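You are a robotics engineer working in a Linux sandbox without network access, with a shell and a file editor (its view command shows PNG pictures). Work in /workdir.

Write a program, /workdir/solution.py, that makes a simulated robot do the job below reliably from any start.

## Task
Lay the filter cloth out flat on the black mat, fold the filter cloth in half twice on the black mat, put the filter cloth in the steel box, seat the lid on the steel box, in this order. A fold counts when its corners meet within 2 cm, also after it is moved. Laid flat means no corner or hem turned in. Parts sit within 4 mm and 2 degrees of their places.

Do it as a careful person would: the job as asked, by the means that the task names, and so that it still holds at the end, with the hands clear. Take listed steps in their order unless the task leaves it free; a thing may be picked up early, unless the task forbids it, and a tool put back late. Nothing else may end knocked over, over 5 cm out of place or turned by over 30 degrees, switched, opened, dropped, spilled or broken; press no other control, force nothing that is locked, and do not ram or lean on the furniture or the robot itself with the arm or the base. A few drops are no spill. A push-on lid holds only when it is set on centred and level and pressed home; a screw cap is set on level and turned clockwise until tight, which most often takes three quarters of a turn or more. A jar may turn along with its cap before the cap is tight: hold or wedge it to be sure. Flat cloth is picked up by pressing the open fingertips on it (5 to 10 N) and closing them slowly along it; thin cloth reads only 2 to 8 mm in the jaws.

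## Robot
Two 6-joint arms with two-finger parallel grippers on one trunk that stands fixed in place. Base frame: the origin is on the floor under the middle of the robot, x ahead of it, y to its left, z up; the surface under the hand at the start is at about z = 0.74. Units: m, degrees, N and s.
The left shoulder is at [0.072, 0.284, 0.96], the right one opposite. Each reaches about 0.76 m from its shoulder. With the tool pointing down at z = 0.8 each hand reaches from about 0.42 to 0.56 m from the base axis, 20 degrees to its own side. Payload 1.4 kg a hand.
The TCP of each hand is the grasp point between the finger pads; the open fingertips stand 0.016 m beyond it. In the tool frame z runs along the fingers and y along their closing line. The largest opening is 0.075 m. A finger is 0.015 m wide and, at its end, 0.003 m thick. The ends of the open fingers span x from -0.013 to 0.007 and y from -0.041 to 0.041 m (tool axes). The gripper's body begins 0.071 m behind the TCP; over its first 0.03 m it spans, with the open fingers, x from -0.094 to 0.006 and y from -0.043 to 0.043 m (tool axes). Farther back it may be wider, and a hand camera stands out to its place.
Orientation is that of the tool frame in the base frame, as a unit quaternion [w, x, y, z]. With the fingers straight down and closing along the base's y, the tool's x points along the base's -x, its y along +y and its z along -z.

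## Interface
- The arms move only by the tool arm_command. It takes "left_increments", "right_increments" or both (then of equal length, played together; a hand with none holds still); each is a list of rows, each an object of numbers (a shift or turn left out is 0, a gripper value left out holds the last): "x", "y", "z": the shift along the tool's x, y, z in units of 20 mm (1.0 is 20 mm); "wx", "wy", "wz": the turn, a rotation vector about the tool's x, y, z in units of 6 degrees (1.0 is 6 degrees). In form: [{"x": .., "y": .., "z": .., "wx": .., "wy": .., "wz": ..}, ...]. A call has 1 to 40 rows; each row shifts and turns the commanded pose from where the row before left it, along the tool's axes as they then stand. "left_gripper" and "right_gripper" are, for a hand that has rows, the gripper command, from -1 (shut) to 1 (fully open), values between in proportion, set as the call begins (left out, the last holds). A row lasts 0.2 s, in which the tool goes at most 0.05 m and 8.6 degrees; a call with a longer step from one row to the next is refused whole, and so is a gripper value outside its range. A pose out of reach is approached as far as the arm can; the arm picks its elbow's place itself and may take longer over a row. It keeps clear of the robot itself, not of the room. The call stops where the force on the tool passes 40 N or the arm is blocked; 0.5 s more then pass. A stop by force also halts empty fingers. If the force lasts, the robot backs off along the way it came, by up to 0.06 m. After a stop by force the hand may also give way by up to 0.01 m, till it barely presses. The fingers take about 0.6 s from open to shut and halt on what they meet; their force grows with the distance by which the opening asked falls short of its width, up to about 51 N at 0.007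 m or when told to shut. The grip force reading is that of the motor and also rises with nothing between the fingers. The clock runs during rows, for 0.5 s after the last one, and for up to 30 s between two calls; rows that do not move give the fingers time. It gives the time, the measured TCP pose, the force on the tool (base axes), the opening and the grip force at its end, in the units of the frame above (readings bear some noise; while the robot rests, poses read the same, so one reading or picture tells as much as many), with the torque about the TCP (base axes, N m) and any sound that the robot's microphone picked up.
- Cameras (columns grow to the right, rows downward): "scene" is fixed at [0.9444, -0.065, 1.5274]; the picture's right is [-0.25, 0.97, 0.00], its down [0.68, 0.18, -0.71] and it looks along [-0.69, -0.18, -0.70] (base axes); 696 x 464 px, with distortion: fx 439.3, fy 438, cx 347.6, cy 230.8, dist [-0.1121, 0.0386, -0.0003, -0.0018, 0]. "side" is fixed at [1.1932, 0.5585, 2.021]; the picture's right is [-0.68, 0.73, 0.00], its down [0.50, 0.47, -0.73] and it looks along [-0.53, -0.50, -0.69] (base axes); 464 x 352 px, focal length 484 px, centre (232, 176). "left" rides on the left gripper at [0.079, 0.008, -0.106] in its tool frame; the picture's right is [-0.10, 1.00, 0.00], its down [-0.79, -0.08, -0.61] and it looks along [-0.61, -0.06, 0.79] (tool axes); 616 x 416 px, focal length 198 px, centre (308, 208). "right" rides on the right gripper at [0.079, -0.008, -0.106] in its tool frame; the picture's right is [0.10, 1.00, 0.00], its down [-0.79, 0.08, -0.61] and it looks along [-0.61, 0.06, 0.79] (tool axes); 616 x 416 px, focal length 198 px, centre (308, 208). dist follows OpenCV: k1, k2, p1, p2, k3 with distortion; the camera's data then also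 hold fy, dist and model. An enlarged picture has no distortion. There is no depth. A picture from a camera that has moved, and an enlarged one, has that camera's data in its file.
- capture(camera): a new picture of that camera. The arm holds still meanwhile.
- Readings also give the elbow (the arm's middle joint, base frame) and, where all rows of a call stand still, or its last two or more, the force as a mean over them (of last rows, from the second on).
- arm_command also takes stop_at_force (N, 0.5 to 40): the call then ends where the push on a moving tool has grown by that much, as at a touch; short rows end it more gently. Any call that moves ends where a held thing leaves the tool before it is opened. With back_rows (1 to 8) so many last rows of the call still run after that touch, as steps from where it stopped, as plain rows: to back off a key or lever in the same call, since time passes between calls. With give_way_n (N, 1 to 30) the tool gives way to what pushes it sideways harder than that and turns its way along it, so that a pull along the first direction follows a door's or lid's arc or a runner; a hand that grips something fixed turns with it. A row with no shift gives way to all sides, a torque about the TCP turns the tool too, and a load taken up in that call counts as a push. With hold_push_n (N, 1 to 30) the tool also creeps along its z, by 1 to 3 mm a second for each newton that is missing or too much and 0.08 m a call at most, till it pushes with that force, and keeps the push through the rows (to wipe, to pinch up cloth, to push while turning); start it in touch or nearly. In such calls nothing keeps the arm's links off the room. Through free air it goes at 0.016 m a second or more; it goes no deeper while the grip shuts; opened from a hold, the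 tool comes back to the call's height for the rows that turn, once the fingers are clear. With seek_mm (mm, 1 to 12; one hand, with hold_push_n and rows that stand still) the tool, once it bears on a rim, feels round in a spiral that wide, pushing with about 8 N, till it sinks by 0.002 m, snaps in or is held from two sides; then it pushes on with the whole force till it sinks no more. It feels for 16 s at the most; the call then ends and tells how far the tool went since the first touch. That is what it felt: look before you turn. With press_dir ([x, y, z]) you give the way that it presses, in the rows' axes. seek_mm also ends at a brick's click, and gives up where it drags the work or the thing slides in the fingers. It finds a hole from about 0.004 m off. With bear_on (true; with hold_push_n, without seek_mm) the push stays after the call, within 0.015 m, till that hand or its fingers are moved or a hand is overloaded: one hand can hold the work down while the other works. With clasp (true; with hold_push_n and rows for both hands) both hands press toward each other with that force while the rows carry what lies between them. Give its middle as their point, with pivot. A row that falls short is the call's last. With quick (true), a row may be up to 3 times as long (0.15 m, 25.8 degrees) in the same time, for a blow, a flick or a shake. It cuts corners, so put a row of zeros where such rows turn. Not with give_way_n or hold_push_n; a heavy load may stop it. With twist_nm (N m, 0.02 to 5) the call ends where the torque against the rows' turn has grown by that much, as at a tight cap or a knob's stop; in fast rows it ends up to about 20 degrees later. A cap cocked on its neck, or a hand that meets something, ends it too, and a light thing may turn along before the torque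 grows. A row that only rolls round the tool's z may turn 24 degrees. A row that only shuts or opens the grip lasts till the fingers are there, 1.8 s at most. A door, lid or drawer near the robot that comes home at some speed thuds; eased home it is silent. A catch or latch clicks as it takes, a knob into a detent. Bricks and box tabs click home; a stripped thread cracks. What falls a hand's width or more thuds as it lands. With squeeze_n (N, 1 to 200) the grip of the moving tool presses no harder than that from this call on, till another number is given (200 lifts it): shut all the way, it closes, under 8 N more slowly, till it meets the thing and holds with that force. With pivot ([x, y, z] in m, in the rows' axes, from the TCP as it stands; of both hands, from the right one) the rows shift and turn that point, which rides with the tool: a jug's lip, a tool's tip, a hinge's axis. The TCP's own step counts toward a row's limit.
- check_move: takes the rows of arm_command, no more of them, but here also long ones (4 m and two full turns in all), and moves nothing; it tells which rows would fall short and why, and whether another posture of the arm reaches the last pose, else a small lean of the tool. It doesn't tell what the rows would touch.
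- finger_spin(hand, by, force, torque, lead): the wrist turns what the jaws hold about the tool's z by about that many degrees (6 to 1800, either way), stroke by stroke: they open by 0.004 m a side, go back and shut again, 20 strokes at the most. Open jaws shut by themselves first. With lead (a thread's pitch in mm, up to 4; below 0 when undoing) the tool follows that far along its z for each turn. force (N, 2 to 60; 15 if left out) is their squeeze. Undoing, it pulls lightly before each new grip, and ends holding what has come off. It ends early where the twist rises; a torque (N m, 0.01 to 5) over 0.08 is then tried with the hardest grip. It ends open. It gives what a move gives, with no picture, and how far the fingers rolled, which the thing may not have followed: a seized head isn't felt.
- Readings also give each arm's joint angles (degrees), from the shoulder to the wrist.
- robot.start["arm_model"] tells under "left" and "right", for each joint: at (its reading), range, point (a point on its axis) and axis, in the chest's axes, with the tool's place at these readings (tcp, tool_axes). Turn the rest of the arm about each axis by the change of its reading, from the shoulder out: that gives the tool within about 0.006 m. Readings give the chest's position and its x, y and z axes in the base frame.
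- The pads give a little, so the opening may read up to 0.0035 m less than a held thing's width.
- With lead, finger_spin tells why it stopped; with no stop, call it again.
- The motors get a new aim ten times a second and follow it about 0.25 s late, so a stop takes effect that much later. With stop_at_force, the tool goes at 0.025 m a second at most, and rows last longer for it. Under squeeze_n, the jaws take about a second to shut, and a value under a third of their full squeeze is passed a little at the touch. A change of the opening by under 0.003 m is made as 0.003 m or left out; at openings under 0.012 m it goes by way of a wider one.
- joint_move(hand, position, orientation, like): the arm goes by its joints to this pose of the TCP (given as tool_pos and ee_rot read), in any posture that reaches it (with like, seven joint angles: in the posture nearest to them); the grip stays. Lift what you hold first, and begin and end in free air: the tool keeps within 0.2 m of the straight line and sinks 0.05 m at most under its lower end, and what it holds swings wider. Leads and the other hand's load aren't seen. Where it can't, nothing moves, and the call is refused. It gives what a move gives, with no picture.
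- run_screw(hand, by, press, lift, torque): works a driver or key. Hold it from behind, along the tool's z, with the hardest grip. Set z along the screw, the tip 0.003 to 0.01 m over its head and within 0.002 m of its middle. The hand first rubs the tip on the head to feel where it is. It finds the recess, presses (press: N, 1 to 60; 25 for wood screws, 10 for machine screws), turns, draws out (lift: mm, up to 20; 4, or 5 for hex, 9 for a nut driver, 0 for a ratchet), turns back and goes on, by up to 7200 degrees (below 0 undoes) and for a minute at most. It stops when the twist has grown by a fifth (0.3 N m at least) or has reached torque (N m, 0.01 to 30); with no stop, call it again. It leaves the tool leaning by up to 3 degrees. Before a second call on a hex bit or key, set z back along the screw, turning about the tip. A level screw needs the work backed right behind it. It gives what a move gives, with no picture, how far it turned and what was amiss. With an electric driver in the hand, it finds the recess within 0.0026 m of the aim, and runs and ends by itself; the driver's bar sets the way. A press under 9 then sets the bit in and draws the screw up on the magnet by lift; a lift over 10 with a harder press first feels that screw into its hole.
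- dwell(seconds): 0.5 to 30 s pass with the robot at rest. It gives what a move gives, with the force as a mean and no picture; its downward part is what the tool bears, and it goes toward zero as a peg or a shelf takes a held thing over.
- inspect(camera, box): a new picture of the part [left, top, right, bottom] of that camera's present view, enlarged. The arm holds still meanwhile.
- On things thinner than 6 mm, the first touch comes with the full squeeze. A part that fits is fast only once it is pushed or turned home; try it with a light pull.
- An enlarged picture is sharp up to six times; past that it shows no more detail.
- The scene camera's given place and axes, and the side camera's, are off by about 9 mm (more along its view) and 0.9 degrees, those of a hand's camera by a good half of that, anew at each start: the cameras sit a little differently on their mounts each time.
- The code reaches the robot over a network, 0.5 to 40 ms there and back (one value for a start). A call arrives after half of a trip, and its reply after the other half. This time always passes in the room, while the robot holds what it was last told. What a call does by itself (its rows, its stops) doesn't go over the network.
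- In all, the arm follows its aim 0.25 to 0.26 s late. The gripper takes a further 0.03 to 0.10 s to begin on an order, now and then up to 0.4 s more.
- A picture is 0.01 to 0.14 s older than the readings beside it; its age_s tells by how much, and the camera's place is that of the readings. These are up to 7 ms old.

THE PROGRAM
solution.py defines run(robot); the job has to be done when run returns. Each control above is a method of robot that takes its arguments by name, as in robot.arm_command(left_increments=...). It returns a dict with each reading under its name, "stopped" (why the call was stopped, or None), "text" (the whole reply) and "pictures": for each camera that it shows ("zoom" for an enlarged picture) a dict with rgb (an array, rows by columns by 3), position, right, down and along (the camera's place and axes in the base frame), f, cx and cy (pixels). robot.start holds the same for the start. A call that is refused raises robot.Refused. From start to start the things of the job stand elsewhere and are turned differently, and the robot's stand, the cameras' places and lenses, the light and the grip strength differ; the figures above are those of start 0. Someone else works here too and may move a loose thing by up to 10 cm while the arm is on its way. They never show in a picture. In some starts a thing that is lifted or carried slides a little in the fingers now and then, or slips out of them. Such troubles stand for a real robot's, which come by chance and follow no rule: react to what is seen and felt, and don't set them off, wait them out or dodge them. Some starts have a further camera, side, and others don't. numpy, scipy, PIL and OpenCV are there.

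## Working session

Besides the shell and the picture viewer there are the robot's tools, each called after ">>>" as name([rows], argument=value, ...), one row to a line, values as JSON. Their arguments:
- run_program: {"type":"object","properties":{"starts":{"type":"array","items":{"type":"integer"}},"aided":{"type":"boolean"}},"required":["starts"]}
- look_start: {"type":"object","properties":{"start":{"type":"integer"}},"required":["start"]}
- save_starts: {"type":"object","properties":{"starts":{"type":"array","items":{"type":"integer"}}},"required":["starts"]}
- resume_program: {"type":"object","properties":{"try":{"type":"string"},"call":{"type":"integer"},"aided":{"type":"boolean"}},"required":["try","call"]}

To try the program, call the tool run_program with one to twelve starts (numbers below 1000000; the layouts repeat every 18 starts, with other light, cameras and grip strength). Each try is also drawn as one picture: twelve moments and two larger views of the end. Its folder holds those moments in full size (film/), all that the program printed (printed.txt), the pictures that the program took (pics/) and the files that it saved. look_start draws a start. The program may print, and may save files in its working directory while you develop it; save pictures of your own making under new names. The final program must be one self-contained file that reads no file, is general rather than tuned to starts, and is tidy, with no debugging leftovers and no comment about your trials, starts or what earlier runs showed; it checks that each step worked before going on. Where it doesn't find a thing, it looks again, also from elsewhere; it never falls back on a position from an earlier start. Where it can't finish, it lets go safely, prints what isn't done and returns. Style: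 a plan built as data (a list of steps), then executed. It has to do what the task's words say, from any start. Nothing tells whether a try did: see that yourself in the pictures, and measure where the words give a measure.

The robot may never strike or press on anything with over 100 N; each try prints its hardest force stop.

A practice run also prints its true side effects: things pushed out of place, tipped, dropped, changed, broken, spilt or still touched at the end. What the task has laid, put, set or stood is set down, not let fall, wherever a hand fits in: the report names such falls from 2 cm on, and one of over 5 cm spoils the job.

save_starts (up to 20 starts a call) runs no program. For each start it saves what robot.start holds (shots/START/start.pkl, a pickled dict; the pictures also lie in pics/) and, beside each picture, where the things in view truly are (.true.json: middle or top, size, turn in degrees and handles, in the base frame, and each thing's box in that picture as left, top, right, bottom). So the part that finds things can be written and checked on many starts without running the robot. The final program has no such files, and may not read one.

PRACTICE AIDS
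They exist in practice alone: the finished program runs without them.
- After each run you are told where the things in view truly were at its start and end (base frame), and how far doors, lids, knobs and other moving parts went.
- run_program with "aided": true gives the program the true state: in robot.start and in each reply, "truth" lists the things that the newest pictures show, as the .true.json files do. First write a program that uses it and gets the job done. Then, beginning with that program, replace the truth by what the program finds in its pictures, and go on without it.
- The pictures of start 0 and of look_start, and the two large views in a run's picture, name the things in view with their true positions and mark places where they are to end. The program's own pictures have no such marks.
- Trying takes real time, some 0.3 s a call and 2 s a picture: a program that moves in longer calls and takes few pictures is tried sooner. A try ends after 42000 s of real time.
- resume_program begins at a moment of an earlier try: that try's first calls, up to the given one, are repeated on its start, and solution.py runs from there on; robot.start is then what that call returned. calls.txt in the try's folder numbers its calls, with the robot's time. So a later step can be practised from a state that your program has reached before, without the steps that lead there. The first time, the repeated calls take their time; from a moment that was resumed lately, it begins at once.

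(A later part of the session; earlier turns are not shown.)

```bash
cd /workdir && cat src/h_cloth_steps.py src/i_box.py; for f in dev/xl.py dev/x7.py dev/x9.py dev/x8.py dev/build.py; do echo "#### $f"; cat $f; done
```

```text
# ---------------------------------------------------------------- spreading

LAYING = ((0.3, 0.295, 85, -35), (0.2, 0.19, 70, -5), (0.11, 0.09, 45, 20), (0.05, 0.035, 20, 40), (0, 0.014, 0, 50))


class Site:
    """Where the cloth is to lie: its middle, and the way that leads from its near hem to its far one."""

    def __init__(self, middle, ahead):
        self.middle, self.ahead, self.left = np.array(middle), direction(ahead), left_of(direction(ahead))

    def xy(self, ahead, left=0.0):
        return self.middle + ahead * self.ahead + left * self.left


def choose_site(rig):
    near = max(-0.2, rig.left.foot[0] / 2 + rig.right.foot[0] / 2 + 0.245)
    return Site((near + CLOTH_SIDE / 2, 0.032), 0.0)


class Hold:
    """A corner in the jaws, and how the hand must turn to lay the cloth ahead of it on the site."""

    def __init__(self, scoop, toward, site):
        self.scoop, self.hand, self.hem = scoop, scoop.hand, scoop.hem(toward)
        self.yaw = heading(toward) - self.hem + wrap(heading(-side_of(self.hand) * site.left) - heading(toward))
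        self.flips = direction(heading(scoop.bisector) + self.yaw) @ site.ahead < 0

    def joints(self, tip, share, steep, bend, guess):
        """For the cloth turned so far to the site, falling away ahead so steeply and bent so at the fingertips."""
        over, bend = (np.pi - steep, -bend) if self.flips else (steep, bend)
        yaw = share * self.yaw
        return self.hand.reach(tip, self.scoop.carrying(self.hem, yaw, over, bend), guess,
                               np.r_[direction(self.hem + yaw), 0])

    def strain(self, site):
        """How far the wrist would fall short of keeping the hem untwisted."""
        lying = self.scoop.facing + self.yaw - self.flips * side_of(self.hand) * np.pi / 2
        hanging = lying + side_of(self.hand) * np.pi / 4
        rolls = [facing - self.hand.outward(site.xy(ahead, side_of(self.hand) * 0.14))
                 for facing, ahead in ((hanging, 0.2), (lying, -0.15))]
        return sum((max(abs(roll) - rad(112), 0) / rad(60)) ** 2 for roll in rolls)


def best_pair(rig, site, corners, limit):
    """The cheapest scoops of two corners, by the left hand and the right, that keep the arms apart."""
    choices = [[(s.cost + min(Hold(s, other.xy - corner.xy, site).strain(site), 2.5), s)
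                for s in scoop_options(hand, corner)]
               for hand, corner, other in zip(rig.hands, corners, corners[::-1])]
    pairs = sorted(((a + b, s, t) for a, s in choices[0] for b, t in choices[1]), key=lambda pair: pair[0])
    return next(((cost, [s, t]) for cost, s, t in pairs if cost < limit and gap_between(s.balls, t.balls) > 0.03),
                (np.inf, None))


def choose_hem(rig, site, outline, shunned):
    """Scoops for the two pointed places of the outline that most likely span a whole hem."""
    def corner_cost(corner):
        return min(corner.doubt, 12) / 4 + 3 * sum(norm(corner.xy - xy) < 0.03 for xy in shunned)

    pairs = [(corner_cost(a) + corner_cost(b) + abs(norm(a.xy - b.xy) - CLOTH_SIDE + 0.01) / 0.04
              + min(outline.bulge(a.xy, b.xy) / 0.03, 2), a, b)
             for a, b in permutations(outline.corners, 2)
             if norm(a.xy - b.xy) > 0.18 and unit(a.xy - b.xy) @ site.left > -0.35]
    best = (np.inf, None)
    for cost, *corners in sorted(pairs, key=lambda pair: pair[0]):
        extra, scoops = best_pair(rig, site, corners, 2 * (best[0] - cost)) if cost < best[0] else (0, None)
        if scoops:
            best = (cost + extra / 2, scoops)
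    note('hem cost', float(best[0]))
    return best[1]


def choose_corner(rig, outline, shunned):
    """A scoop, by the left hand if it can, of the place of the outline that is most likely a corner."""
    options = [(min(corner.doubt, 30) / 3 + scoop.cost + 4 * (hand is rig.right)
                + 5 * sum(norm(corner.xy - xy) < 0.03 for xy in shunned), scoop)
               for corner in outline.corners for hand in rig.hands for scoop in scoop_options(hand, corner)[:1]]
    return [min(options, key=lambda option: option[0])[1]] if options else None


def trail_out(rig, site, scoop):
    """Hang the cloth by one corner and trail it over the mat, which brings its other corners out."""
    hand, side = scoop.hand, side_of(scoop.hand)
    start, end = site.xy(0.14, 0.02 - 0.17 * side), site.xy(-0.11, 0.03 + 0.16 * side)
    facing = hand.outward(site.middle)
    rise = [upright(hand, at((hand.tip[:2] + start) / 2, 0.28)), upright(hand, at(start, 0.46), facing)]
    fall = [upright(hand, at(start + share * (end - start), height), facing)
            for share, height in ((0.14, 0.39), (0.8, 0.09), (1, 0.012))]
    if rig.line({hand: rise}, speed=0.25) and rig.line({hand: fall}, speed=0.18):
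        let_go(rig, [hand], 0.03)


def hang_and_lay(rig, site, scoops):
    """Lift the cloth by two places, draw it taut, and lay it out by drawing it toward the robot."""
    left, right = rig.hands
    holds = [Hold(s, t.xy - s.xy, site) for s, t in (scoops, scoops[::-1])]
    middle, across = (left.tip + right.tip)[:2] / 2, (left.tip - right.tip)[:2]
    swing, span = wrap(heading(site.left) - heading(across)), norm(across)
    front = 0.01 - CLOTH_SIDE / 2
    top = site.xy(front + 0.34)

    def lead(stops, **options):
        routes = {hand: [hand.q] for hand in rig.hands}
        for xy, width, height, share, steep, bend in stops:
            way = direction(heading(across) + share * swing)
            for hold in holds:
                tip = at(xy + side_of(hold.hand) * width / 2 * way, height)
                routes[hold.hand].append(hold.joints(tip, share, steep(hold), bend(hold), routes[hold.hand][-1]))
        return rig.line({hand: route[1:] for hand, route in routes.items()}, **options)

    def rising(share):
        return (lambda hold: np.pi / 2 * (2 - share if hold.flips else share),
                lambda hold: (1 - share) * np.pi / 2 * (-1 if hold.flips else 1) - share * rad(45))

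    def fixed(steep, bend):
        return lambda hold: rad(steep), lambda hold: rad(bend)

    if not lead([(middle + share ** 2 * (top - middle), max(0.96 * span, share * 0.2), 0.02 + 0.32 * share ** 0.7, share,
                  *rising(share ** 0.6)) for share in (0.1, 0.25, 0.5, 0.75, 1)], speed=0.22):
        return
    for _ in range(8):
        span = norm(left.tip - right.tip)
        if not lead([(top, span + 0.03, 0.34, 1, *rising(1))], speed=0.05):
            return
        if norm(left.tip - right.tip) < span + 0.018:
            break
    span = norm(left.tip - right.tip)
    note('taut', float(span), 'flips', [h.flips for h in holds], [round(np.degrees(h.yaw)) for h in holds])
    aside = np.array([max(-0.13 - site.xy(front)[0], 0.02), 0.035]) * (span > CLOTH_SIDE + 0.035)
    if lead([(site.xy(front + ahead) + aside * (1 - ahead / 0.3), span + VARIANT['pull'], height, 1, *fixed(steep, bend))
             for ahead, height, steep, bend in LAYING], speed=0.16):
        stage('laid', scoops)
        let_go(rig, rig.hands)


def flaw(outline, site):
    """How far the outline is from the whole square lying on the mat; under 1, no corner or hem is turned in."""
    quad = outline.quad(site.ahead)
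    if quad is None:
        return np.inf
    sides = [(a.xy, b.xy) for a, b in zip(quad, quad[1:] + quad[:1])]
    note('quad', 'sides', np.array([norm(a - b) for a, b in sides]), 'bulge', np.array([outline.bulge(a, b, 0.03) for a, b in sides]), 'blunt', np.array([c.blunt for c in quad]), 'angle', [round(np.degrees(c.angle)) for c in quad])
    return max([(1 - outline.area / CLOTH_SIDE ** 2) / 0.04]
               + [max(c.blunt / 0.009, (np.abs(c.xy) - MAT_HALF).max() / 0.008) for c in quad]
               + [max((CLOTH_SIDE - norm(a - b)) / 0.016, outline.bulge(a, b, 0.03) / 0.012) for a, b in sides])


def see_cloth(rig, xy, margin):
    outline = cloth_outline(look_round(rig, np.array(xy), margin))
    stage(f'area {outline.area:.4f}')
    return outline


def spread_cloth(rig, site, rounds=8):
    outline, shunned = see_cloth(rig, (-0.06, 0.2), 0.25), []
    for tried in range(rounds):
        heap = outline.area < 0.035 and np.ptp(outline.points, axis=0).max() < 0.27 or outline.middle[1] > 0.2
        scoops = (not heap and choose_hem(rig, site, outline, shunned)) or choose_corner(rig, outline, shunned)
        made = scoops and take(rig, scoops, 0.035)
        shunned = [] if made else shunned + [scoop.xy for scoop in scoops or []]
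        if made and len(made) == 2:
            hang_and_lay(rig, site, made)
        elif made:
            trail_out(rig, site, made[0])
        put_down(rig)
        outline = see_cloth(rig, (0.0, 0.04), 0.24)
        if flaw(outline, site) < 1 + VARIANT['lax'] * tried:
            return outline
    raise Failed('the cloth does not lie flat')


# ---------------------------------------------------------------- folding

FOLD_ARC = ((0.03, 0.07), (0.11, 0.2), (0.3, 0.32), (0.5, 0.36), (0.68, 0.3), (0.83, 0.17), (0.95, 0.05), (1, 0))


def fold_route(scoop, other, goal, arc=None):
    """Joint angles that carry a scooped corner over onto the goal, and how badly the arm manages that."""
    hand, hem = scoop.hand, scoop.hem(other.xy - scoop.xy)
    along, inset = direction(hem), SCOOP_DEPTH[scoop.layers] * scoop.bisector
    start, end = scoop.xy + inset, goal + 2 * (inset @ along) * along - inset
    route, strain = [scoop.q], 0.0
    for share, rise in arc or FOLD_ARC:
        tip = at(start + share * (end - start) + VARIANT['slack'] * (1 - share ** 4) * along,
                 (2 * scoop.layers + 3) * LAYER + rise * norm(end - start))
        over = np.pi - 2 * np.arctan2(rise, share)
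        axes = scoop.carrying(hem, 0, over, np.pi / 2 - over * 140 / 180)
        route.append(hand.reach(tip, axes, route[-1], np.r_[along, 0]))
        place, actual = hand.pose(route[-1])
        strain = max(strain, norm(place - tip) / 0.002 + norm((axes.T - actual.T) @ np.r_[along, 0]) / 0.3)
    return route[1:], strain


def plan_fold(rig, corners, goals, layers):
    """The cost and the scoops, by the left hand and the right, that best carry the corners onto the goals."""
    choices = []
    for hand, corner, other, goal in zip(rig.hands, corners, corners[::-1], goals):
        choices.append([])
        tilts = (0,) if layers == 1 else (24, 36) if corner.xy[0] < other.xy[0] else (0, 12)
        for scoop in scoop_options(hand, corner, layers, tilts, (0, 15, -15))[:4]:
            route, strain = fold_route(scoop, other, goal, FOLD_ARC[1::2])
            stops = np.array([scoop.pose(HOVER), scoop.q] + route)
            between = interp1d(range(len(stops)), stops, axis=0)(np.linspace(0, len(stops) - 1, 2 * len(stops) - 1))
            choices[-1].append((scoop.cost + strain, scoop, [hand.balls(q) for q in between]))
    plans = [(a + b + max(0.035 - min(map(gap_between, left_balls, right_balls)), 0) / 0.005, [s, t])
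             for a, s, left_balls in choices[0] for b, t, right_balls in choices[1]]
    return min(plans, key=lambda plan: plan[0], default=(np.inf, None))


def fold(rig, ways, layers):
    """Take two corners and lay them over onto their goals, in the easiest of these ways."""
    plans = [plan_fold(rig, corners, goals, layers) + (goals,) for corners, goals in ways]
    note('fold plan', *[float(plan[0]) for plan in plans])
    _, scoops, goals = min(plans, key=lambda plan: plan[0])
    scoops = scoops and take(rig, scoops)
    if not scoops:
        raise Failed('the corners cannot be taken')
    routes = {s.hand: fold_route(s, t, goal)[0] for s, t, goal in zip(scoops, scoops[::-1], goals)}
    if rig.line({h: r[:5] for h, r in routes.items()}, speed=0.12):
        stage('mid', scoops, 0.1)
    if rig.line({h: r[5:] for h, r in routes.items()}, speed=0.1):
        note('folded', *[hand.tip - hand.pose(r[-1])[0] for hand, r in routes.items()], 'goals', *goals, [round(np.degrees(np.arccos(-h.pose()[1][2, 2]))) for h in rig.hands])
        stage('down', scoops, 0.08)
        let_go(rig, rig.hands)
    put_down(rig)
    return goals


def fold_far_to_near(rig, site, outline):
    near_left, far_left, far_right, near_right = outline.quad(site.ahead)
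    fold(rig, [((far_left, far_right), (near_left.xy, near_right.xy))], 1)
    return see_cloth(rig, site.xy(-0.07), 0.18)


def fold_sideways(rig, site, outline):
    near_left, far_left, far_right, near_right = outline.quad(site.ahead)
    goals = fold(rig, [((far_left, near_left), (far_right.xy, near_right.xy)),
                       ((near_right, far_right), (near_left.xy, far_left.xy))], 2)
    site.stack = min(goals, key=lambda xy: xy @ site.ahead)
    return see_cloth(rig, site.xy(-0.07), 0.18)


# ---------------------------------------------------------------- into the box



def box_route(scoop, packet, box, yaw, flipped):
    """Joint angles that hang the folded cloth up and trail it into the box, and how badly the arm manages that."""
    hand, body, swing = scoop.hand, scoop.bisector, about_z(yaw)[:2, :2]
    held = scoop.xy + SCOOP_DEPTH[4] * body - packet.middle
    length = ((packet.corners() - packet.middle - held) @ body).max()
    end = box.middle + swing @ (held - 2 * flipped * (held @ body) * body)
    onward = swing @ body * (1 - 2 * flipped)
    touch = length - VARIANT['short']
    lifting = [(packet.middle + held + share * length * body, rise, 0, over, bend) for share, rise, over, bend in (
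        (0.15, 0.4 * length, 35, 45), (0.5, 0.85 * length, 70, 15), (0.6, length + 0.085, 90, 0))]
    laying = [(end + share * touch * onward, rise, yaw, 180 - over if flipped else over, -bend if flipped else bend)
              for share, rise, over, bend in ((1, length + 0.085, 90, 0), (1, length + 0.004, 90, 0),
                                              (0.66, 0.72 * length, 70, 15), (0.3, 0.37 * length, 45, 35),
                                              (0, VARIANT['drop'], 5, VARIANT['last']))]
    between = ((lifting[-1][0] + laying[0][0]) / 2, length + 0.085, yaw / 2, 90, 0)
    route, strain, level = [scoop.q], 0.0, heading(body) + np.pi / 2
    for xy, rise, turned, over, bend in lifting + [between] + laying:
        axes = scoop.carrying(level, turned, rad(over), rad(bend))
        route.append(hand.reach(at(xy, rise), axes, route[-1]))
        place, actual = hand.pose(route[-1])
        strain = max(strain, norm(place - at(xy, rise)) / 0.002 + norm(turn_vector(axes.T @ actual)) / rad(12)
                     + max(0.005 - box.gaps(hand.balls(route[-1])).min(), 0) / 0.004)
    return route[1:], strain


def plan_boxing(hand, grip, packet, box):
    """The scoop, the turn and the side up with which the hand best brings the folded cloth into the box."""
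    plans = []
    for scoop in scoop_options(hand, grip, 4, (0, 20), (0,)):
        for quarter in (-1, 0, 1, 2, -2):
            yaw = wrap(box.yaw - packet.yaw, np.pi / 2) + quarter * np.pi / 2
            if abs(scoop.facing + yaw - hand.outward(box.middle)) < rad(110):
                plans += [(scoop.cost / 2 + abs(quarter) / 4 + box_route(scoop, packet, box, yaw, flipped)[1], scoop, yaw, flipped)
                          for flipped in VARIANT["flips"]]
    note('box plan', [(round(float(p[0]), 1), round(np.degrees(p[1].facing)), round(np.degrees(p[2])), p[3]) for p in sorted(plans, key=lambda p: p[0])[:3]])
    return min(plans, key=lambda plan: plan[0])[1:]


def box_cloth(rig, site, outline):
    box = rig.obstacles['box']
    centre, _, angle = cv2.minAreaRect(np.float32(outline.points))
    packet = Square(centre, rad(angle), CLOTH_SIDE / 4)
    grip = min(outline.corners, key=lambda corner: norm(corner.xy - site.stack))
    side = np.sign((packet.middle - grip.xy) @ site.left)
    if VARIANT['grip'] != 'corner':
        grip.inward = direction(packet.yaw + side * np.pi / 2)
        grip.xy = outline.points[outline.nearest(packet.middle - 0.08 * grip.inward + VARIANT['along'] * direction(packet.yaw))]
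    else:
        grip.inward = direction(packet.yaw + side * np.pi / 4)
    scoop, yaw, flipped = plan_boxing(rig.right, grip, packet, box)
    made = take(rig, [scoop], 0.02)
    if not made:
        raise Failed('the folded cloth cannot be taken')
    route = box_route(made[0], packet, box, yaw, flipped)[0]
    if rig.line({rig.right: route[:5]}, speed=0.15):
        stage('hanging', made, 0.2)
    if rig.line({rig.right: route[5:]}, speed=0.1):
        stage('laid in', made, 0.17)
        let_go(rig, [rig.right], 0.022)
    see_cloth(rig, box.middle, 0.13)
#### dev/xl.py
def snap(rig,h,box=(238,140,378,234)): return rig.robot.inspect(camera=h.name,box=list(box))
def truth_corners(rig):
    spy=rig.robot
    for cam in('scene','side','right','left'):
        spy.inspect(camera=cam,box=[0,0,60,40]) if False else spy.capture(camera=cam)
        if spy.thing('filter cloth'): break
    return to_mat(spy,spy.thing('filter cloth')['own_corners'])
def by_site(C,site):
    ways=[a*site.ahead+b*site.left for a,b in((-1,1),(1,1),(1,-1),(-1,-1))]
    return [max(C,key=lambda c:c[:2]@w) for w in ways]
def flipped(A0,h,inward,al,be):
    f=unit(inward-(inward@h)*h)
    return turn(np.cross(UP,np.r_[f,0])*al)@turn(np.cross(UP,np.r_[inward,0])*(be-np.pi/2))@A0
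LIDS=np.array([[0.263, -0.644], [0.659, -0.388], [0.683, -0.403], [0.705, -0.352], [0.706, -0.343], [0.647, -0.348], [0.618, -0.231], [0.623, -0.29], [0.678, -0.251], [0.73, -0.211], [0.639, -0.254], [0.581, -0.254], [0.667, -0.355], [0.643, -0.302], [0.608, -0.395], [0.644, -0.39], [0.686, -0.363], [0.642, -0.254]])
def layout(spy):
    t=spy.thing('steel lid'); return int(norm(LIDS-t['centre'][:2],axis=1).argmin())
TRUE_THINGS=True
def last_truth(spy,name):
    return next((t for e in spy.log[::-1] for t in e['reply'].get('truth') or [] if t['name']==name),None) or next(t for t in spy.start['truth'] if t['name']==name)
def true_square(spy,name,half=.103,height=.048):
    t=last_truth(spy,name); return Square(to_mat(spy,t['centre']),rad(t['yaw']-spy.mat['yaw']),half,height)
def true_things(spy):
    spy.rig.obstacles.update(box=true_square(spy,'steel box',.103,.048),lid=true_square(spy,'steel lid',.105,.008),knob=true_square(spy,'steel lid',.014,.035))
VARIANT=dict(pull=.008,short=.025,drop=.022,last=75,grip='corner',along=0,lax=.12,slack=.003,flips=(False,))
#### dev/x7.py
ARCS=[((0.02, 0.07), (0.11, 0.21), (0.3, 0.37), (0.5, 0.44), (0.7, 0.39), (0.86, 0.24), (0.96, 0.07), (1, 0)),
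      ((0.02, 0.07), (0.11, 0.2), (0.3, 0.32), (0.5, 0.36), (0.68, 0.3), (0.83, 0.17), (0.95, 0.05), (1, 0)),
      ((0.02, 0.07), (0.11, 0.17), (0.3, 0.22), (0.5, 0.22), (0.7, 0.18), (0.85, 0.11), (0.96, 0.04), (1, 0))]
def experiment(spy,rig,resumed):
    global FOLD_ARC
    n=layout(spy); true_things(spy); k=[1,2,4,5,7,8,9,10,12,13,14,17].index(n)
    SCOOP_OPENINGS[1]=(.024,.030)[k%2]; FOLD_ARC=ARCS[k%3]
    VARIANT.update([dict(grip='corner',short=.025,drop=.022),dict(along=-.03)][k//2%2]); note(n,SCOOP_OPENINGS,'arc',k%3,VARIANT)
    learn_arms(rig); site=choose_site(rig)
    o=spread_cloth(rig,site,6); o=fold_far_to_near(rig,site,o); o=fold_sideways(rig,site,o); box_cloth(rig,site,o)
#### dev/x9.py
def experiment(spy,rig,resumed):
    true_things(spy); site=choose_site(rig)
    o=cloth_outline(rig.fixed_views([at(site.xy(-.07))],.18)+[rig.look(h.name) for h in rig.hands])
    o=fold_sideways(rig,site,o); box_cloth(rig,site,o)
#### dev/x8.py
def resync(rig,h,q):
    tcp,A=chain(q); 
def jm(rig,h,q):
    tcp,A=chain(q)[3:]; x,y,z,w=Rotation.from_matrix(A).as_quat()
    d=np.degrees(q*JOINT_SIGNS[h.name])+[0,0,0,0,90,0]
    r=rig.robot.joint_move(hand=h.name,position=(rig.survey.foot[h.name]+tcp).tolist(),orientation=[w,x,y,z],like=np.insert(d,2,0).tolist())
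    for k in rig.hands: k.read(r)
    h.aim=q.copy(); rig.robot.aims=[k.aim.copy() for k in rig.hands]
    note('jm',np.degrees(h.aim-h.q).round(1).tolist(),[l for l in r['text'].split('\n') if not l.startswith(('left_','right_','chest','truth'))])
def D(rig,tag): note(tag,*[np.degrees(h.aim-h.q).round(1).tolist() for h in rig.hands])
def lidtruth(rig,tag):
    spy=rig.robot; t=next((t for e in spy.log[::-1][:6] for t in e['reply'].get('truth') or [] if t['name']=='steel lid'),None); b=next((t for e in spy.log[::-1][:30] for t in e['reply'].get('truth') or [] if t['name']=='steel box'),None)
    note(tag,'lid',to_mat(spy,t['centre']),t['yaw'],'tilt',t['tilt'],t['foot_top_z'],'box',to_mat(spy,b['centre']),b['yaw'],'tip',rig.right.tip,rig.right.force.round().tolist(),rig.right.width)
    return Square(to_mat(spy,t['centre']),rad(t['yaw']-spy.mat['yaw'])),Square(to_mat(spy,b['centre']),rad(b['yaw']-spy.mat['yaw']))
def experiment(spy,rig,resumed):
    n=layout(spy); rng=np.random.default_rng(n); L,R=rig.hands
    learn_arms(rig); site=choose_site(rig)
    rig.swing({h:upright(h,at(h.foot[:2]+.36*direction(-side_of(h)*.2),.12),-side_of(h)*.2) for h in rig.hands}); D(rig,'before')
    jm(rig,L,L.aim.copy()); jm(rig,R,R.q.copy()); rig.grip({L:OPEN,R:OPEN}); D(rig,'after')
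    out=[]
    for k in range(160):
        h=rig.hands[k%2]; y=rng.uniform(-.22,.22); x=h.foot[0]+rng.uniform(.2,.3); z=rng.choice([.005,.005,.03,.08,.14])
        way=h.outward((x,y)); facing=way+rng.uniform(-1.9,1.9); A=grip_axes(facing,rad(rng.uniform(0,50)),rng.uniform(-1.6,1.6))
        Q=[h.joints(at((x+d,y),z),A) for d in np.linspace(.1,-.08,37)]
        if joint_room(Q[0])<0: continue
        rows=[row_between(a,b) for a,b in zip([h.aim]+Q,Q)]
        try: r=spy.robot.check_move(**{h.name+'_increments':rows})
        except spy.Refused as e: out.append((h.name,Q,str(e))); continue
        out.append((h.name,Q,r['text']))
    spy.extra=out
    rig.swing({L:watch_pose(L,np.array([0,-.1])),R:watch_pose(R,np.array([.05,-.32]))}); D(rig,'watch')
    rig.look('right'); rig.fixed_views([at((.05,-.3))],.3); lid,box=lidtruth(rig,'start')
    rig.fixed_views([at(lid.middle)],.15); rig.fixed_views([at(box.middle,.03)],.13); v=rig.look('right'); rig.zoom(v,[at(lid.middle)],.15); rig.zoom(v,[at(box.middle,.03)],.13)
    way=R.outward(lid.middle); yaw=wrap(box.yaw-lid.yaw,np.pi/2)
    for tilt in rad(np.arange(0,55,2.)):
        A=grip_axes(way,tilt); tip=at(lid.middle,.026)+.012*A[:,2]
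        if R.can_take(R.joints(tip+.02*UP,A)): break
    note('tilt',np.degrees(tilt),'yaw',np.degrees(yaw))
    rig.line({R:[R.reach(tip-.06*A[:,2]+.02*UP,A)]},openings={R:.06}); v=rig.look('right'); rig.zoom(v,[at(lid.middle,.02)],.04)
    rig.line({R:[R.reach(tip,A)]},speed=.08); rig.settle([R],.0015); rig.fixed_views([at(lid.middle,.02)],.04); lidtruth(rig,'at knob')
    rig.grip({R:0},rows=5,squeeze_n=200); rig.look('right'); lidtruth(rig,'gripped')
    off=R.tip-at(lid.middle); A=R.pose()[1]
    def pose(xy,z,turned): return R.reach(at(xy,z)+about_z(turned)@off,about_z(turned)@A,R.q)
    rig.line({R:[pose(lid.middle-.02*direction(way),.03,0),pose(lid.middle-.05*direction(way),.085,0)]},speed=.1); rig.look('right'); rig.fixed_views([R.tip],.13); lidtruth(rig,'lifted')
    aim=box.middle.copy(); rig.line({R:[pose((aim+lid.middle)/2,.085,yaw/2),pose(aim,.07,yaw)]},speed=.12); rig.look('right'); rig.fixed_views([at(box.middle,.05)],.13); now,box=lidtruth(rig,'over')
    err=np.array([(0,0),(.002,0),(0,.004),(.006,0),(.003,.003),(0,-.006)][n%6]); note('meant error',err)
    aim+=box.middle+err-now.middle; yaw+=wrap(box.yaw-now.yaw,np.pi/2)
    rig.line({R:[pose(aim,.062,yaw)]},rows=3); rig.settle([R],.001); rig.look('right'); lidtruth(rig,'near')
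    rig.line({R:[pose(aim,.038,yaw)]},speed=.03); rig.look('right'); lidtruth(rig,'down')
    rig.grip({R:.06},rows=4); rig.look('right'); lidtruth(rig,'open')
    t,A=R.pose(); rig.line({R:[R.reach(t-.03*A[:,2]+.03*UP,A,R.q)]},speed=.1); rig.look('right')
    rig.swing({R:watch_pose(R,box.middle)}); rig.fixed_views([at(box.middle,.05)],.13); v=rig.look('right'); rig.zoom(v,[at(box.middle,.05)],.13); lidtruth(rig,'end')
#### dev/build.py
# build.py exp.py [run_dir call]...  -> dev solution ; build.py final -> final solution
import sys,glob,pickle,base64,zlib
src=''.join(open(f).read() for f in sorted(glob.glob('/workdir/src/[a-y]_*.py')))
if sys.argv[1]=='final':
    out=''.join(l for l in (src+open('/workdir/src/z_run.py').read()).splitlines(True) if not l.lstrip().startswith(('note(','stage(')))
else:
    res=None
    if len(sys.argv)>2:
        R=[]
        for run,n in zip(sys.argv[2::2],map(int,sys.argv[3::2])):
            D=pickle.load(open(f'/workdir/runs/{run}/log.pkl','rb'))
            st={k:v for k,v in D['start'].items() if k not in('pictures','text')}; T={t['name']:t for t in st.get('truth') or []}
            for e in D['log']:
                if e['n']<=n: st.update({k:v for k,v in e['reply'].items() if k not in('pictures','text')}); T.update({t['name']:t for t in e['reply'].get('truth') or []})
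            st['truth']=list(T.values())
            if 'mat' not in st: st['mat']=next((t for t in D['start'].get('truth',[]) if t['name']=='black mat'),None)
            R.append((n,D['states'][n],st))
        res=base64.b64encode(zlib.compress(pickle.dumps(R))).decode()
    out=src+open('/workdir/dev/harness.py').read()+f'RESUME={res!r}\n'+open('/workdir/dev/xl.py').read()+open(sys.argv[1]).read()
compile(out,'s','exec');open('/workdir/solution.py','w').write(out)
```

```bash
cd /workdir && for f in dev/harness.py dev/load.py dev/dry.py dev/last.sh dev/an20.py dev/sh2.py dev/an27.py; do echo "#### $f"; cat $f; done; nproc; free -g
```

```text
#### dev/harness.py


# ================= dev harness
import pickle, time, base64, zlib
np.set_printoptions(precision=3, suppress=True, linewidth=200)
def pack(sv):
    d = dict(sv.__dict__); d['fixed'] = {k: {**v, 'rgb': v['rgb'].shape} for k, v in d['fixed'].items()}
    return pickle.dumps(d)
def unpack(b):
    sv = Survey.__new__(Survey); sv.__dict__.update(pickle.loads(b))
    sv.fixed = {k: {**v, 'rgb': np.zeros(v['rgb'], np.uint8)} for k, v in sv.fixed.items()}
    return sv
class Spy:
    def __init__(s, robot, n=0):
        s.robot, s.start, s.Refused, s.n, s.log, s.rig, s.extra, s.truth, s.t = robot, robot.start, robot.Refused, n, [], None, None, robot.start.get('truth'), 0
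        s.states = {}
    def __getattr__(s, name):
        f = getattr(s.robot, name)
        def g(**k):
            if s.rig is not None:
                s.states[s.n] = dict(survey=pack(s.rig.survey), hands=[dict(aim=s.aims[i], goal=h.goal, load=s.loads[i], opening=h.opening) for i, h in enumerate(s.rig.hands)])
            r = f(**k); s.n += 1; s.t = r.get('time_s', s.t)
            if s.rig is not None: s.aims = [h.aim.copy() for h in s.rig.hands]; s.loads = [h.load.copy() for h in s.rig.hands]
            if r.get('truth'): s.truth = r['truth']
            s.log.append(dict(n=s.n, name=name, args=k, reply=dict(r), x=None if s.rig is None else s.rig.survey.x.copy(), aims=getattr(s, 'aims', None)))
            if name == 'arm_command':
                odd = [l for l in r['text'].split('\n') if not l.startswith(('left_', 'right_', 'chest', 'time_s', 'truth', 'stops so far')) and 'joints allow' not in l]
                if odd: note('!!', ' '.join(odd)[:130])
            return r
        return g
    def attach(s, rig):
        s.rig = rig; s.aims = [h.aim.copy() for h in rig.hands]; s.loads = [h.load.copy() for h in rig.hands]
    def thing(s, name):
        return next((t for t in s.truth if t['name'] == name), None)
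    def save(s):
        if s.rig is not None:
            s.states[s.n] = dict(survey=pack(s.rig.survey), hands=[dict(aim=h.aim, goal=h.goal, load=h.load, opening=h.opening) for h in s.rig.hands])
        for e in s.log:
            for p in e['reply'].get('pictures', {}).values():
                if not isinstance(p['rgb'], bytes): p['rgb'] = cv2.imencode('.jpg', p['rgb'][:, :, ::-1], [cv2.IMWRITE_JPEG_QUALITY, 97, cv2.IMWRITE_JPEG_SAMPLING_FACTOR, cv2.IMWRITE_JPEG_SAMPLING_FACTOR_444])[1].tobytes()
        pickle.dump(dict(log=s.log, states=s.states, start=s.start, extra=dict(mat=s.mat, more=s.extra)), open('log.pkl', 'wb'))
def dev_rig(robot):
    if RESUME is None:
        spy = Spy(robot); survey = start_survey(spy); rig = Rig(spy, survey); spy.attach(rig)
        spy.mat = spy.thing('black mat') if spy.truth else None
        return spy, rig, False
    R = pickle.loads(zlib.decompress(base64.b64decode(RESUME)))
    def off(r): return abs(r[2]['time_s'] - robot.start.get('time_s', r[2]['time_s'])) + norm(np.subtract(r[2]['right_tool_pos'], robot.start.get('right_tool_pos', r[2]['right_tool_pos'])))
    n, st, start = min(R, key=off)
    spy = Spy(robot, n); survey = unpack(st['survey'])
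    spy.start = {**start, **{k: v for k, v in robot.start.items()}, 'truth': start['truth']}; spy.mat = start.get('mat'); spy.truth = start['truth']
    rig = Rig(spy, survey)
    for h, d in zip(rig.hands, st['hands']): h.__dict__.update(d)
    spy.attach(rig)
    return spy, rig, True
def to_mat(spy, p):
    m = spy.mat; p = np.array(p, float)
    return (p - [m['top'][0], m['top'][1], 0]) @ about_z(rad(m['yaw'] + 90))
SPY = []
def note(*a):
    with open('notes.txt', 'a') as f: print(f'[{SPY[0].n} {SPY[0].t:.0f}s]' if SPY else '', *[(x * 1e3).round().astype(int).tolist() if isinstance(x, np.ndarray) else f'{x:.3f}' if isinstance(x, float) else x for x in a], file=f)
def say(spy, *a): note(*a)
def stage(tag, scoops=None, margin=None):
    spy = SPY[0]; rig = spy.rig; n0 = spy.n
    if scoops:
        if margin: rig.fixed_views([s.hand.tip for s in scoops], margin)
        elif spy.truth: [spy.inspect(camera=s.hand.name,box=[238,140,378,234]) for s in scoops]
    T = next((t for e in spy.log[::-1][:(spy.n - n0 if scoops else 6)] for t in e['reply'].get('truth') or [] if t['name'] == 'filter cloth'), None)
    if spy.truth and TRUE_THINGS: true_things(spy)
    if T is None: return note('==', tag, *[f'w{s.hand.width * 1e4:.0f}' for s in scoops or []])
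    C = to_mat(spy, T['own_corners'])
    if not scoops: return note('==', tag, 'open', T['lies_open'], 'top', T['top_z'], C - [0, 0, MAT_Z])
    out = []
    for s in scoops:
        t, A = s.hand.pose(); k = np.argsort(norm(C - t, axis=1))[:s.layers]
        out += [f'{s.hand.name[0]} w{s.hand.width * 1e4:.0f} z{(t[2] - MAT_Z) * 1e3:.0f} pinch {(s.pinch - s.xy) @ s.inward * 1e3:.0f} tool', (C[k] - t) @ A]
    note('  ', tag, *out)
def run(robot):
    spy, rig, resumed = dev_rig(robot); SPY[:] = [spy]
    try: experiment(spy, rig, resumed)
    except Exception:
        import traceback; print(traceback.format_exc()[-100:]); note(traceback.format_exc())
    spy.save()
#### dev/load.py
import sys,pickle,json,time,glob
for f in sorted(glob.glob('/workdir/src/[a-y]_*.py')): exec(compile(open(f).read(),f,'exec'))
np.set_printoptions(precision=3,suppress=True,linewidth=200)
class Log:
    """views of a logged run"""
    def __init__(s,name):
        s.D=pickle.load(open(f'/workdir/runs/{name}/log.pkl','rb')); s.log=s.D['log']; s.by={e['n']:e for e in s.log}
    def survey(s,n):
        k=min(k for k in s.D['states'] if k>=n); sv=Survey.__new__(Survey); sv.__dict__.update(pickle.loads(s.D['states'][k]['survey'])); sv.fixed={k:{**v,'rgb':np.zeros(v['rgb'],np.uint8)} for k,v in getattr(sv,'fixed',{}).items()}; return sv
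    def pics(s): return [(e['n'],e['name'],e['args']['camera']) for e in s.log if e['name'] in('capture','inspect')]
    def view(s,n,register=True):
        e=s.by[n]; cam=e['args']['camera']; p=dict(next(iter(e['reply']['pictures'].values())))
        p['rgb']=cv2.imdecode(np.frombuffer(p['rgb'],np.uint8),1)[:,:,::-1]
        sv=s.survey(n); v=sv.view(cam,p)
        if cam in HANDS and register:
            if e['name']=='capture': v.registered=sv.register(v)
            else:
                m=max(k for k,nm,c in s.pics() if k<n and nm=='capture' and c==cam); w=s.view(m); v.place,v.axes=w.place,w.axes
        v.hidden=s.rig(n,sv).hidden(v)
        return v
    def rig(s,n,sv=None):
        st=dict(s.D['start'])
        for e in s.log:
            if e['n']<=n: st.update({k:v for k,v in e['reply'].items() if k.startswith(('left_','right_'))})
        r=type('R',(),dict(start=st)); return Rig(r,sv or s.survey(n))
    def looks(s):
        'groups of pictures taken without a move between'
        out=[];cur=[]
        for e in s.log:
            if e['name'] in('capture','inspect'): cur.append(e['n'])
            elif cur: out.append(cur);cur=[]
        return out+([cur] if cur else [])
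    def rounds(s):
        return [ns for ns in s.looks() if s.by[ns[0]]['name']=='inspect' and s.by[ns[-1]]['name']=='capture' and len(ns)>=3]
    def corners(s,ns):
        T=next((t for t in map(s.truth,ns) if t),None); return None if T is None else s.to_mat(T['own_corners'])
    def truth(s,n,name='filter cloth'):
        T=s.by[n]['reply'].get('truth') or []; return next((t for t in T if t['name']==name),None)
    def to_mat(s,p):
        m=s.D['extra']['mat'] if s.D.get('extra') else next(t for t in s.D['start']['truth'] if t['name']=='black mat')
        return (np.array(p,float)-[m['top'][0],m['top'][1],0])@about_z(rad(m['yaw']+90))
def sheet(ims,cols,out='/workdir/dev/t.png',w=None):
    if w: ims=[cv2.resize(i,(w,int(round(w*i.shape[0]/i.shape[1]))),interpolation=cv2.INTER_AREA) for i in ims]
    H=max(i.shape[0] for i in ims); W=max(i.shape[1] for i in ims)
    ims=[np.pad(i,((0,H-i.shape[0]),(0,W-i.shape[1]),(0,0))) for i in ims]
    while len(ims)%cols: ims.append(np.zeros_like(ims[0]))
    cv2.imwrite(out,np.vstack([np.hstack(ims[k:k+cols]) for k in range(0,len(ims),cols)])[:,:,::-1])
def top(v,o=None,C=None,low=(-.26,-.24),high=(.24,.46),cs=True):
    g=TABLE_GRID; im=np.ascontiguousarray(g.draw(v,v.rgb,MAT_Z+.001).astype(np.uint8))
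    P=lambda p:tuple(int(round(k)) for k in g.cell(p)[::-1])
    if o is not None and len(o.points):
        cv2.polylines(im,[np.int32(np.round(g.cell(o.points)[:,::-1]))],True,(0,255,0),1)
        for c in (o.corners if cs else []):
            cv2.line(im,P(c.xy),P(c.xy+.02*c.inward),(0,255,255),1); cv2.putText(im,f'{c.doubt:.0f}',P(c.xy-.015*c.inward),0,.45,(255,255,0) if c.doubt<4 else (0,200,255))
    if C is not None:
        for i,p in enumerate(C): cv2.circle(im,P(p),4,(255,0,0),1)
    a,b=g.cell(low).astype(int),g.cell(high).astype(int)
    return np.ascontiguousarray(im[a[0]:b[0],a[1]:b[1]])
#### dev/dry.py
# dry.py layout.. : kinematic dry run of the cloth steps with scripted outlines
exec(open('/workdir/dev/load.py').read())
VERB='-v' in sys.argv
def note(*a):
    if VERB or a[0] in('fold plan','box plan'): print('   ',*a)
def stage(*a): pass
exec([l for l in open('/workdir/dev/xl.py') if l.startswith('VARIANT')][0])
_hl=open('/workdir/src/h_cloth_steps.py').read().replace('if norm(left.tip - right.tip) < span + 0.018:','if norm(left.tip - right.tip) > 0.29:'); exec(compile(_hl,'h','exec'))
class Kin:
    Refused=RuntimeError
    def __init__(s,start):
        s.start=start; s.t=0; s.q={h:rad(np.array(start[h+'_joint angles'])[[0,1,3,4,5,6]]-[0,0,0,0,90,0])*JOINT_SIGNS[h] for h in HANDS}; s.c={h:q.copy() for h,q in s.q.items()}; s.w=dict.fromkeys(HANDS,.075); s.rig=None; s.worst={}
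    def reply(s):
        r=dict(stopped=None,text='',time_s=s.t)
        for h in HANDS:
            r[h+'_joint angles']=np.insert(np.degrees(s.q[h]*JOINT_SIGNS[h])+[0,0,0,0,90,0],2,0); r[h+'_grip_width']=s.w[h]; r[h+'_wrist_force']=np.zeros(3)
        return r
    def arm_command(s,**k):
        n=len(k.get('left_increments') or k['right_increments']); assert 0<n<=40; s.t+=.2*n+.5
        import inspect; who='/'.join([f.function for f in inspect.stack(0) if f.function not in('arm_command','command','play','line','<module>')][:2])
        for i in range(n):
            for h in HANDS:
                if h+'_increments' in k:
                    row=k[h+'_increments'][i]; tcp,A=chain(s.c[h])[3:]; d=.02*np.array([row[a] for a in 'xyz']); w=rad(6)*np.array([row[a] for a in('wx','wy','wz')]); assert norm(d)<=.05 and norm(w)<=rad(8.6)
                    s.c[h]=solve_chain(tcp+A@d,A@turn(w)); st=stiction(s.q[h]); s.q[h]=np.clip(s.q[h],s.c[h]-st,s.c[h]+st)
            if min(x.pose(s.q[x.name])[0][2] for x in s.rig.hands)<MAT_Z-.004: continue
            B=[x.balls(s.q[x.name]) for x in s.rig.hands]
            for key,v in [('arms',gap_between(*B))]+[('crowd'+x.name[0],-x.crowding(s.q[x.name]).max()) for x in s.rig.hands]+[(nm,min(t.gaps(b).min() for b in B)) for nm,t in s.rig.obstacles.items()]: s.worst[key]=min(s.worst.get(key,(9,'')),(v,who+(f' {[int(s.rig.obstacles[key].gaps(b).argmin()) for b in B]}' if key in s.rig.obstacles else f' {s.rig.hands[key[-1]=="r"].crowding(s.q[HANDS[key[-1]=="r"]]).argmax()}' if key[0]=='c' else '')+f' {np.degrees(s.q[HANDS[key!="crowdl"]]).round()}'))
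        for h in HANDS:
            if h+'_gripper' in k: s.w[h]=max((k[h+'_gripper']+1)/2*.075,.008)
        return s.reply()
    def dwell(s,seconds): s.t+=seconds; return s.reply()
    def report(s,tag): print(f'  {tag} t={s.t:.0f}',{k:(round(float(v)*1e3),w) for k,(v,w) in s.worst.items() if v<(-.004 if k[0]=='c' else .012)}); s.worst={}
def poly(P):
    m=np.zeros(TABLE_GRID.xy.shape[:2],np.uint8); cv2.fillPoly(m,[np.int32(TABLE_GRID.cell(np.array(P))[:,::-1]*16)],1,shift=4); return Outline(m)
NOW=[None]
def cloth_outline(v): return NOW[0]
Rig.look=Rig.zoom=Rig.glance=lambda s,*a:None
Scoop.leaves_layer=lambda *a:False
Rig.fixed_views=lambda s,*a:[]
def make(n):
    st=pickle.load(open(f'/workdir/shots/{n}/start.pkl','rb')); T={t['name']:t for t in json.load(open(f'/workdir/shots/{n}/pics/000_scene.true.json'))['things']}; m=T['black mat']
    sv=Survey(st,np.array(m['top'][:2]),rad(m['yaw']+90)); r=Kin(st); rig=r.rig=Rig(r,sv)
    sq=lambda t,*a:Square((np.array(t['centre'])-m['top'])@about_z(rad(m['yaw']+90)),rad(t['yaw']-m['yaw']),*a)
    rig.obstacles.update(box=sq(T['steel box'],.103,.048),lid=sq(T['steel lid'],.105,.008),knob=sq(T['steel lid'],.014,.035))
    return r,rig
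def rect(site,a,b,c,d): return poly([site.xy(a,c),site.xy(b,c),site.xy(b,d),site.xy(a,d)])
if __name__=='__main__':
  for n in [int(a) for a in sys.argv[1:] if a!='-v']:
    r,rig=make(n); site=choose_site(rig); h=.159; print(n,site.middle); t0=time.time()
    look_round(rig,np.zeros(2),.2); r.report('start')
    NOW[0]=poly([(-.07,.26),(-.2,.37),(-.08,.45),(.02,.36)]); trail_out(rig,site,take(rig,choose_corner(rig,NOW[0],[]))[0]); look_round(rig,np.zeros(2),.2); r.report('trail')
    for tag,o in (('tri',poly([(-.13,.28),(-.13,-.15),(.09,.07)])),('sq',rect(site,-h,h,-h,h))):
        NOW[0]=o; sc=take(rig,choose_hem(rig,site,o,[])); print('   ',[s.xy for s in sc]); hang_and_lay(rig,site,sc); look_round(rig,np.zeros(2),.2); r.report(tag)
    print('  flaw',flaw(o,site))
    fold_far_to_near(rig,site,o); r.report('fold1'); NOW[0]=o=rect(site,-h,0,-h,h)
    fold_sideways(rig,site,o); r.report('fold2'); NOW[0]=o=rect(site,-h,0,-h,0) if site.stack[1]<0 else rect(site,-h,0,0,h)
    box_cloth(rig,site,o); r.report('box'); print('  cpu',round(time.time()-t0))
#### dev/last.sh
#!/bin/bash
# last.sh cols w : notes + all zoomed pictures of the newest run
cd /workdir; date; R=$(ls -t runs | head -1); cat runs/$R/notes.txt | cut -c1-220
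python3 - $R "$@" <<'P'
import sys,subprocess
exec(open('/workdir/dev/load.py').read())
R=sys.argv[1]; G=Log(R); which=sys.argv[4] if len(sys.argv)>4 else 'left,right,scene,side'
ns=[n for n,k,c in G.pics() if k=='inspect' and c in which]
subprocess.run(['python3','dev/sh2.py',sys.argv[2],sys.argv[3],R+':'+','.join(map(str,ns))])
P
#### dev/an20.py
# an20.py camidx cols width run... : one camera of every look_round
exec(open('/workdir/dev/load.py').read())
k,cols,w=map(int,sys.argv[1:4]); ims=[]
for run in sys.argv[4:]:
    G=Log(run); L=G.rounds()
    for ns in L[1:][-cols:]:
        v=G.view(ns[k]); im=top(v,None,G.corners(ns),low=(-.25,-.3),high=(.22,.27)); cv2.putText(im,f'{run[4:]} {ns[k]}',(4,26),0,1,(0,255,255),2); ims.append(im)
    while len(ims)%cols: ims.append(np.zeros_like(ims[0]))
sheet(ims,cols,w=w)
#### dev/sh2.py
# sh2.py cols w run:n ... raw pictures from several runs
exec(open('/workdir/dev/load.py').read())
cols,w=int(sys.argv[1]),int(sys.argv[2]); ims=[]; L={}
for a in sys.argv[3:]:
    run,ns=a.split(':'); G=L.setdefault(run,Log(run))
    for n in map(int,ns.split(',')):
        p=next(iter(G.by[n]['reply']['pictures'].values())); im=cv2.imdecode(np.frombuffer(p['rgb'],np.uint8),1)[:,:,::-1].copy()
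        im=cv2.resize(im,(w,int(w*im.shape[0]/im.shape[1])),interpolation=cv2.INTER_AREA)
        cv2.putText(im,f"{run[4:]} {n} {G.by[n]['args']['camera']}",(4,16),0,.55,(0,255,255),2); ims.append(im)
sheet(ims,cols)
#### dev/an27.py
# an27.py cols w run[:i,j].. : outline + corners of look_rounds
exec(open('/workdir/dev/load.py').read())
cols,w=map(int,sys.argv[1:3]); ims=[]
for a in sys.argv[3:]:
    run,_,idx=a.partition(':'); G=Log(run); L=G.rounds()
    for i in (map(int,idx.split(',')) if idx else range(len(L))):
        ns=L[i]; V=[G.view(n) for n in ns if G.by[n]['name']=='inspect']; o=cloth_outline(V); C=G.corners(ns)
        im=top(V[0],o,C,low=(-.25,-.2),high=(.22,.27)); cv2.putText(im,f'{run[4:]} {ns[0]}',(4,16),0,.6,(0,255,255),2)
        for c in o.corners: cv2.putText(im,f'b{c.blunt*1e3:.0f}',tuple(int(k) for k in ((c.xy+.04*c.inward-(-.25,-.2))*1e3)[::-1]),0,.5,(255,0,255),2)
        if C is not None:
            for p in C: cv2.putText(im,f'z{(p[2]-MAT_Z)*1e3:.0f}',tuple(int(k) for k in ((p[:2]+.085*unit(o.middle-p[:2])-(-.25,-.2))*1e3)[::-1]),0,.5,(200,0,0),2)
        ims.append(im)
sheet(ims,cols,w=w)
2
               total        used        free      shared  buff/cache   available
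Mem:               3           0           3           0           0           3
Swap:              0           0           0
```

```bash
cd /workdir && python3 dev/an20.py 0 8 240 012_start1 012_start2 012_start4 012_start5 012_start7 012_start8 && cp dev/t.png dev/t1.png; python3 dev/an20.py 0 8 240 012_start9 012_start10 012_start12 012_start13 012_start14 012_start17 && cp dev/t.png dev/t2.png; cat runs/016_start17/notes.txt | cut -c1-250; ls runs/016_start17; cat runs/016_start17/printed.txt | head -20
```

```text
[86 0s] fold plan 7.196 5.896
[92 135s]  miss [-1, 6] [0, 1]
[92 135s] press l [-170. -135.] in 45 face -45 tilt 36 z1 off -1,6 F10 | press r [ -18. -126.] in 135 face 45 tilt 12 z3 off 0,1 F9 |
[93 138s]   swept w25 lag 7 z2.4 w25 lag 8 z2.5
[96 139s]    held l w25 z13 pinch 29 tool [[10, 4, -2], [-7, 4, -14]] r w25 z12 pinch 28 tool [[83, 81, -17], [83, 84, 4]]
[97 139s]   left behind 0.000
[98 139s]   left behind 0.000
[101 146s]    mid l w25 z104 pinch 29 tool [[11, 0, -3], [-6, 1, -15]] r w25 z104 pinch 28 tool [[111, -30, 35], [125, -29, 19]]
[102 151s] folded [8, 1, 0] [-5, -1, 1] goals [-180, 198] [-22, 194] [69, 42]
[104 151s]    down l w25 z14 pinch 29 tool [[6, -3, -2], [-10, -3, -12]] r w25 z15 pinch 28 tool [[93, -48, 15], [93, -67, 15]]
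[111 164s] == area 0.0219 open 0.240 top 0.783 [[-181, 197, 1], [-167, 156, 20], [-164, 166, 41], [-176, 192, 9]]
[111 164s] box plan [(1.2, 46, 2, False), (1.2, 46, 2, False), (1.5, 46, -88, False)]
[116 174s]  miss [0, -3]
[116 174s] press r [-180.  201.] in -44 face 46 tilt 24 z7 off 0,-3 F11 |
[117 177s]   swept w40 lag 8 z8.2
[119 179s]    held r w40 z14 pinch 36 tool [[2, 0, -3], [2, 23, -7], [23, -7, -21], [31, -9, -5]]
[120 179s]   left behind 1.000
[128 189s]  miss [3, -7]
[128 189s] press r [-185.  199.] in -44 face 46 tilt 24 z7 off 3,-7 F10 |
[129 192s]   swept w42 lag 5 z7.6
[131 193s]    held r w42 z20 pinch 39 tool [[-5, 2, -6], [0, 24, 0], [19, 1, -24], [33, 0, -6]]
[132 193s]   left behind 1.000
[140 203s]  miss [2, 1]
[140 203s] press r [-178.  193.] in -44 face 46 tilt 22 z6 off 2,1 F8 |
[141 207s]   swept w50 lag 8 z7.4
[143 208s]    held r w50 z26 pinch 36 tool [[-2, 1, -2], [-5, 1, -16], [31, -2, -20], [15, -2, -34]]
[144 208s]   left behind 0.133
[147 214s]    hanging r w50 z269 pinch 36 tool [[-3, 1, -4], [-7, 1, -17], [29, -1, -21], [15, -2, -35]]
[150 219s]    laid in r w50 z21 pinch 36 tool [[-3, 3, -7], [-5, 2, -21], [31, 0, -23], [16, 0, -38]]
[157 227s] == area 0.0217 open 0.220 top 0.771 [[-217, -255, 4], [-226, -302, 16], [-232, -287, 28], [-224, -253, 13]]
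calls.txt
film
film.png
log.pkl
notes.txt
pics
printed.txt
solution.py
```

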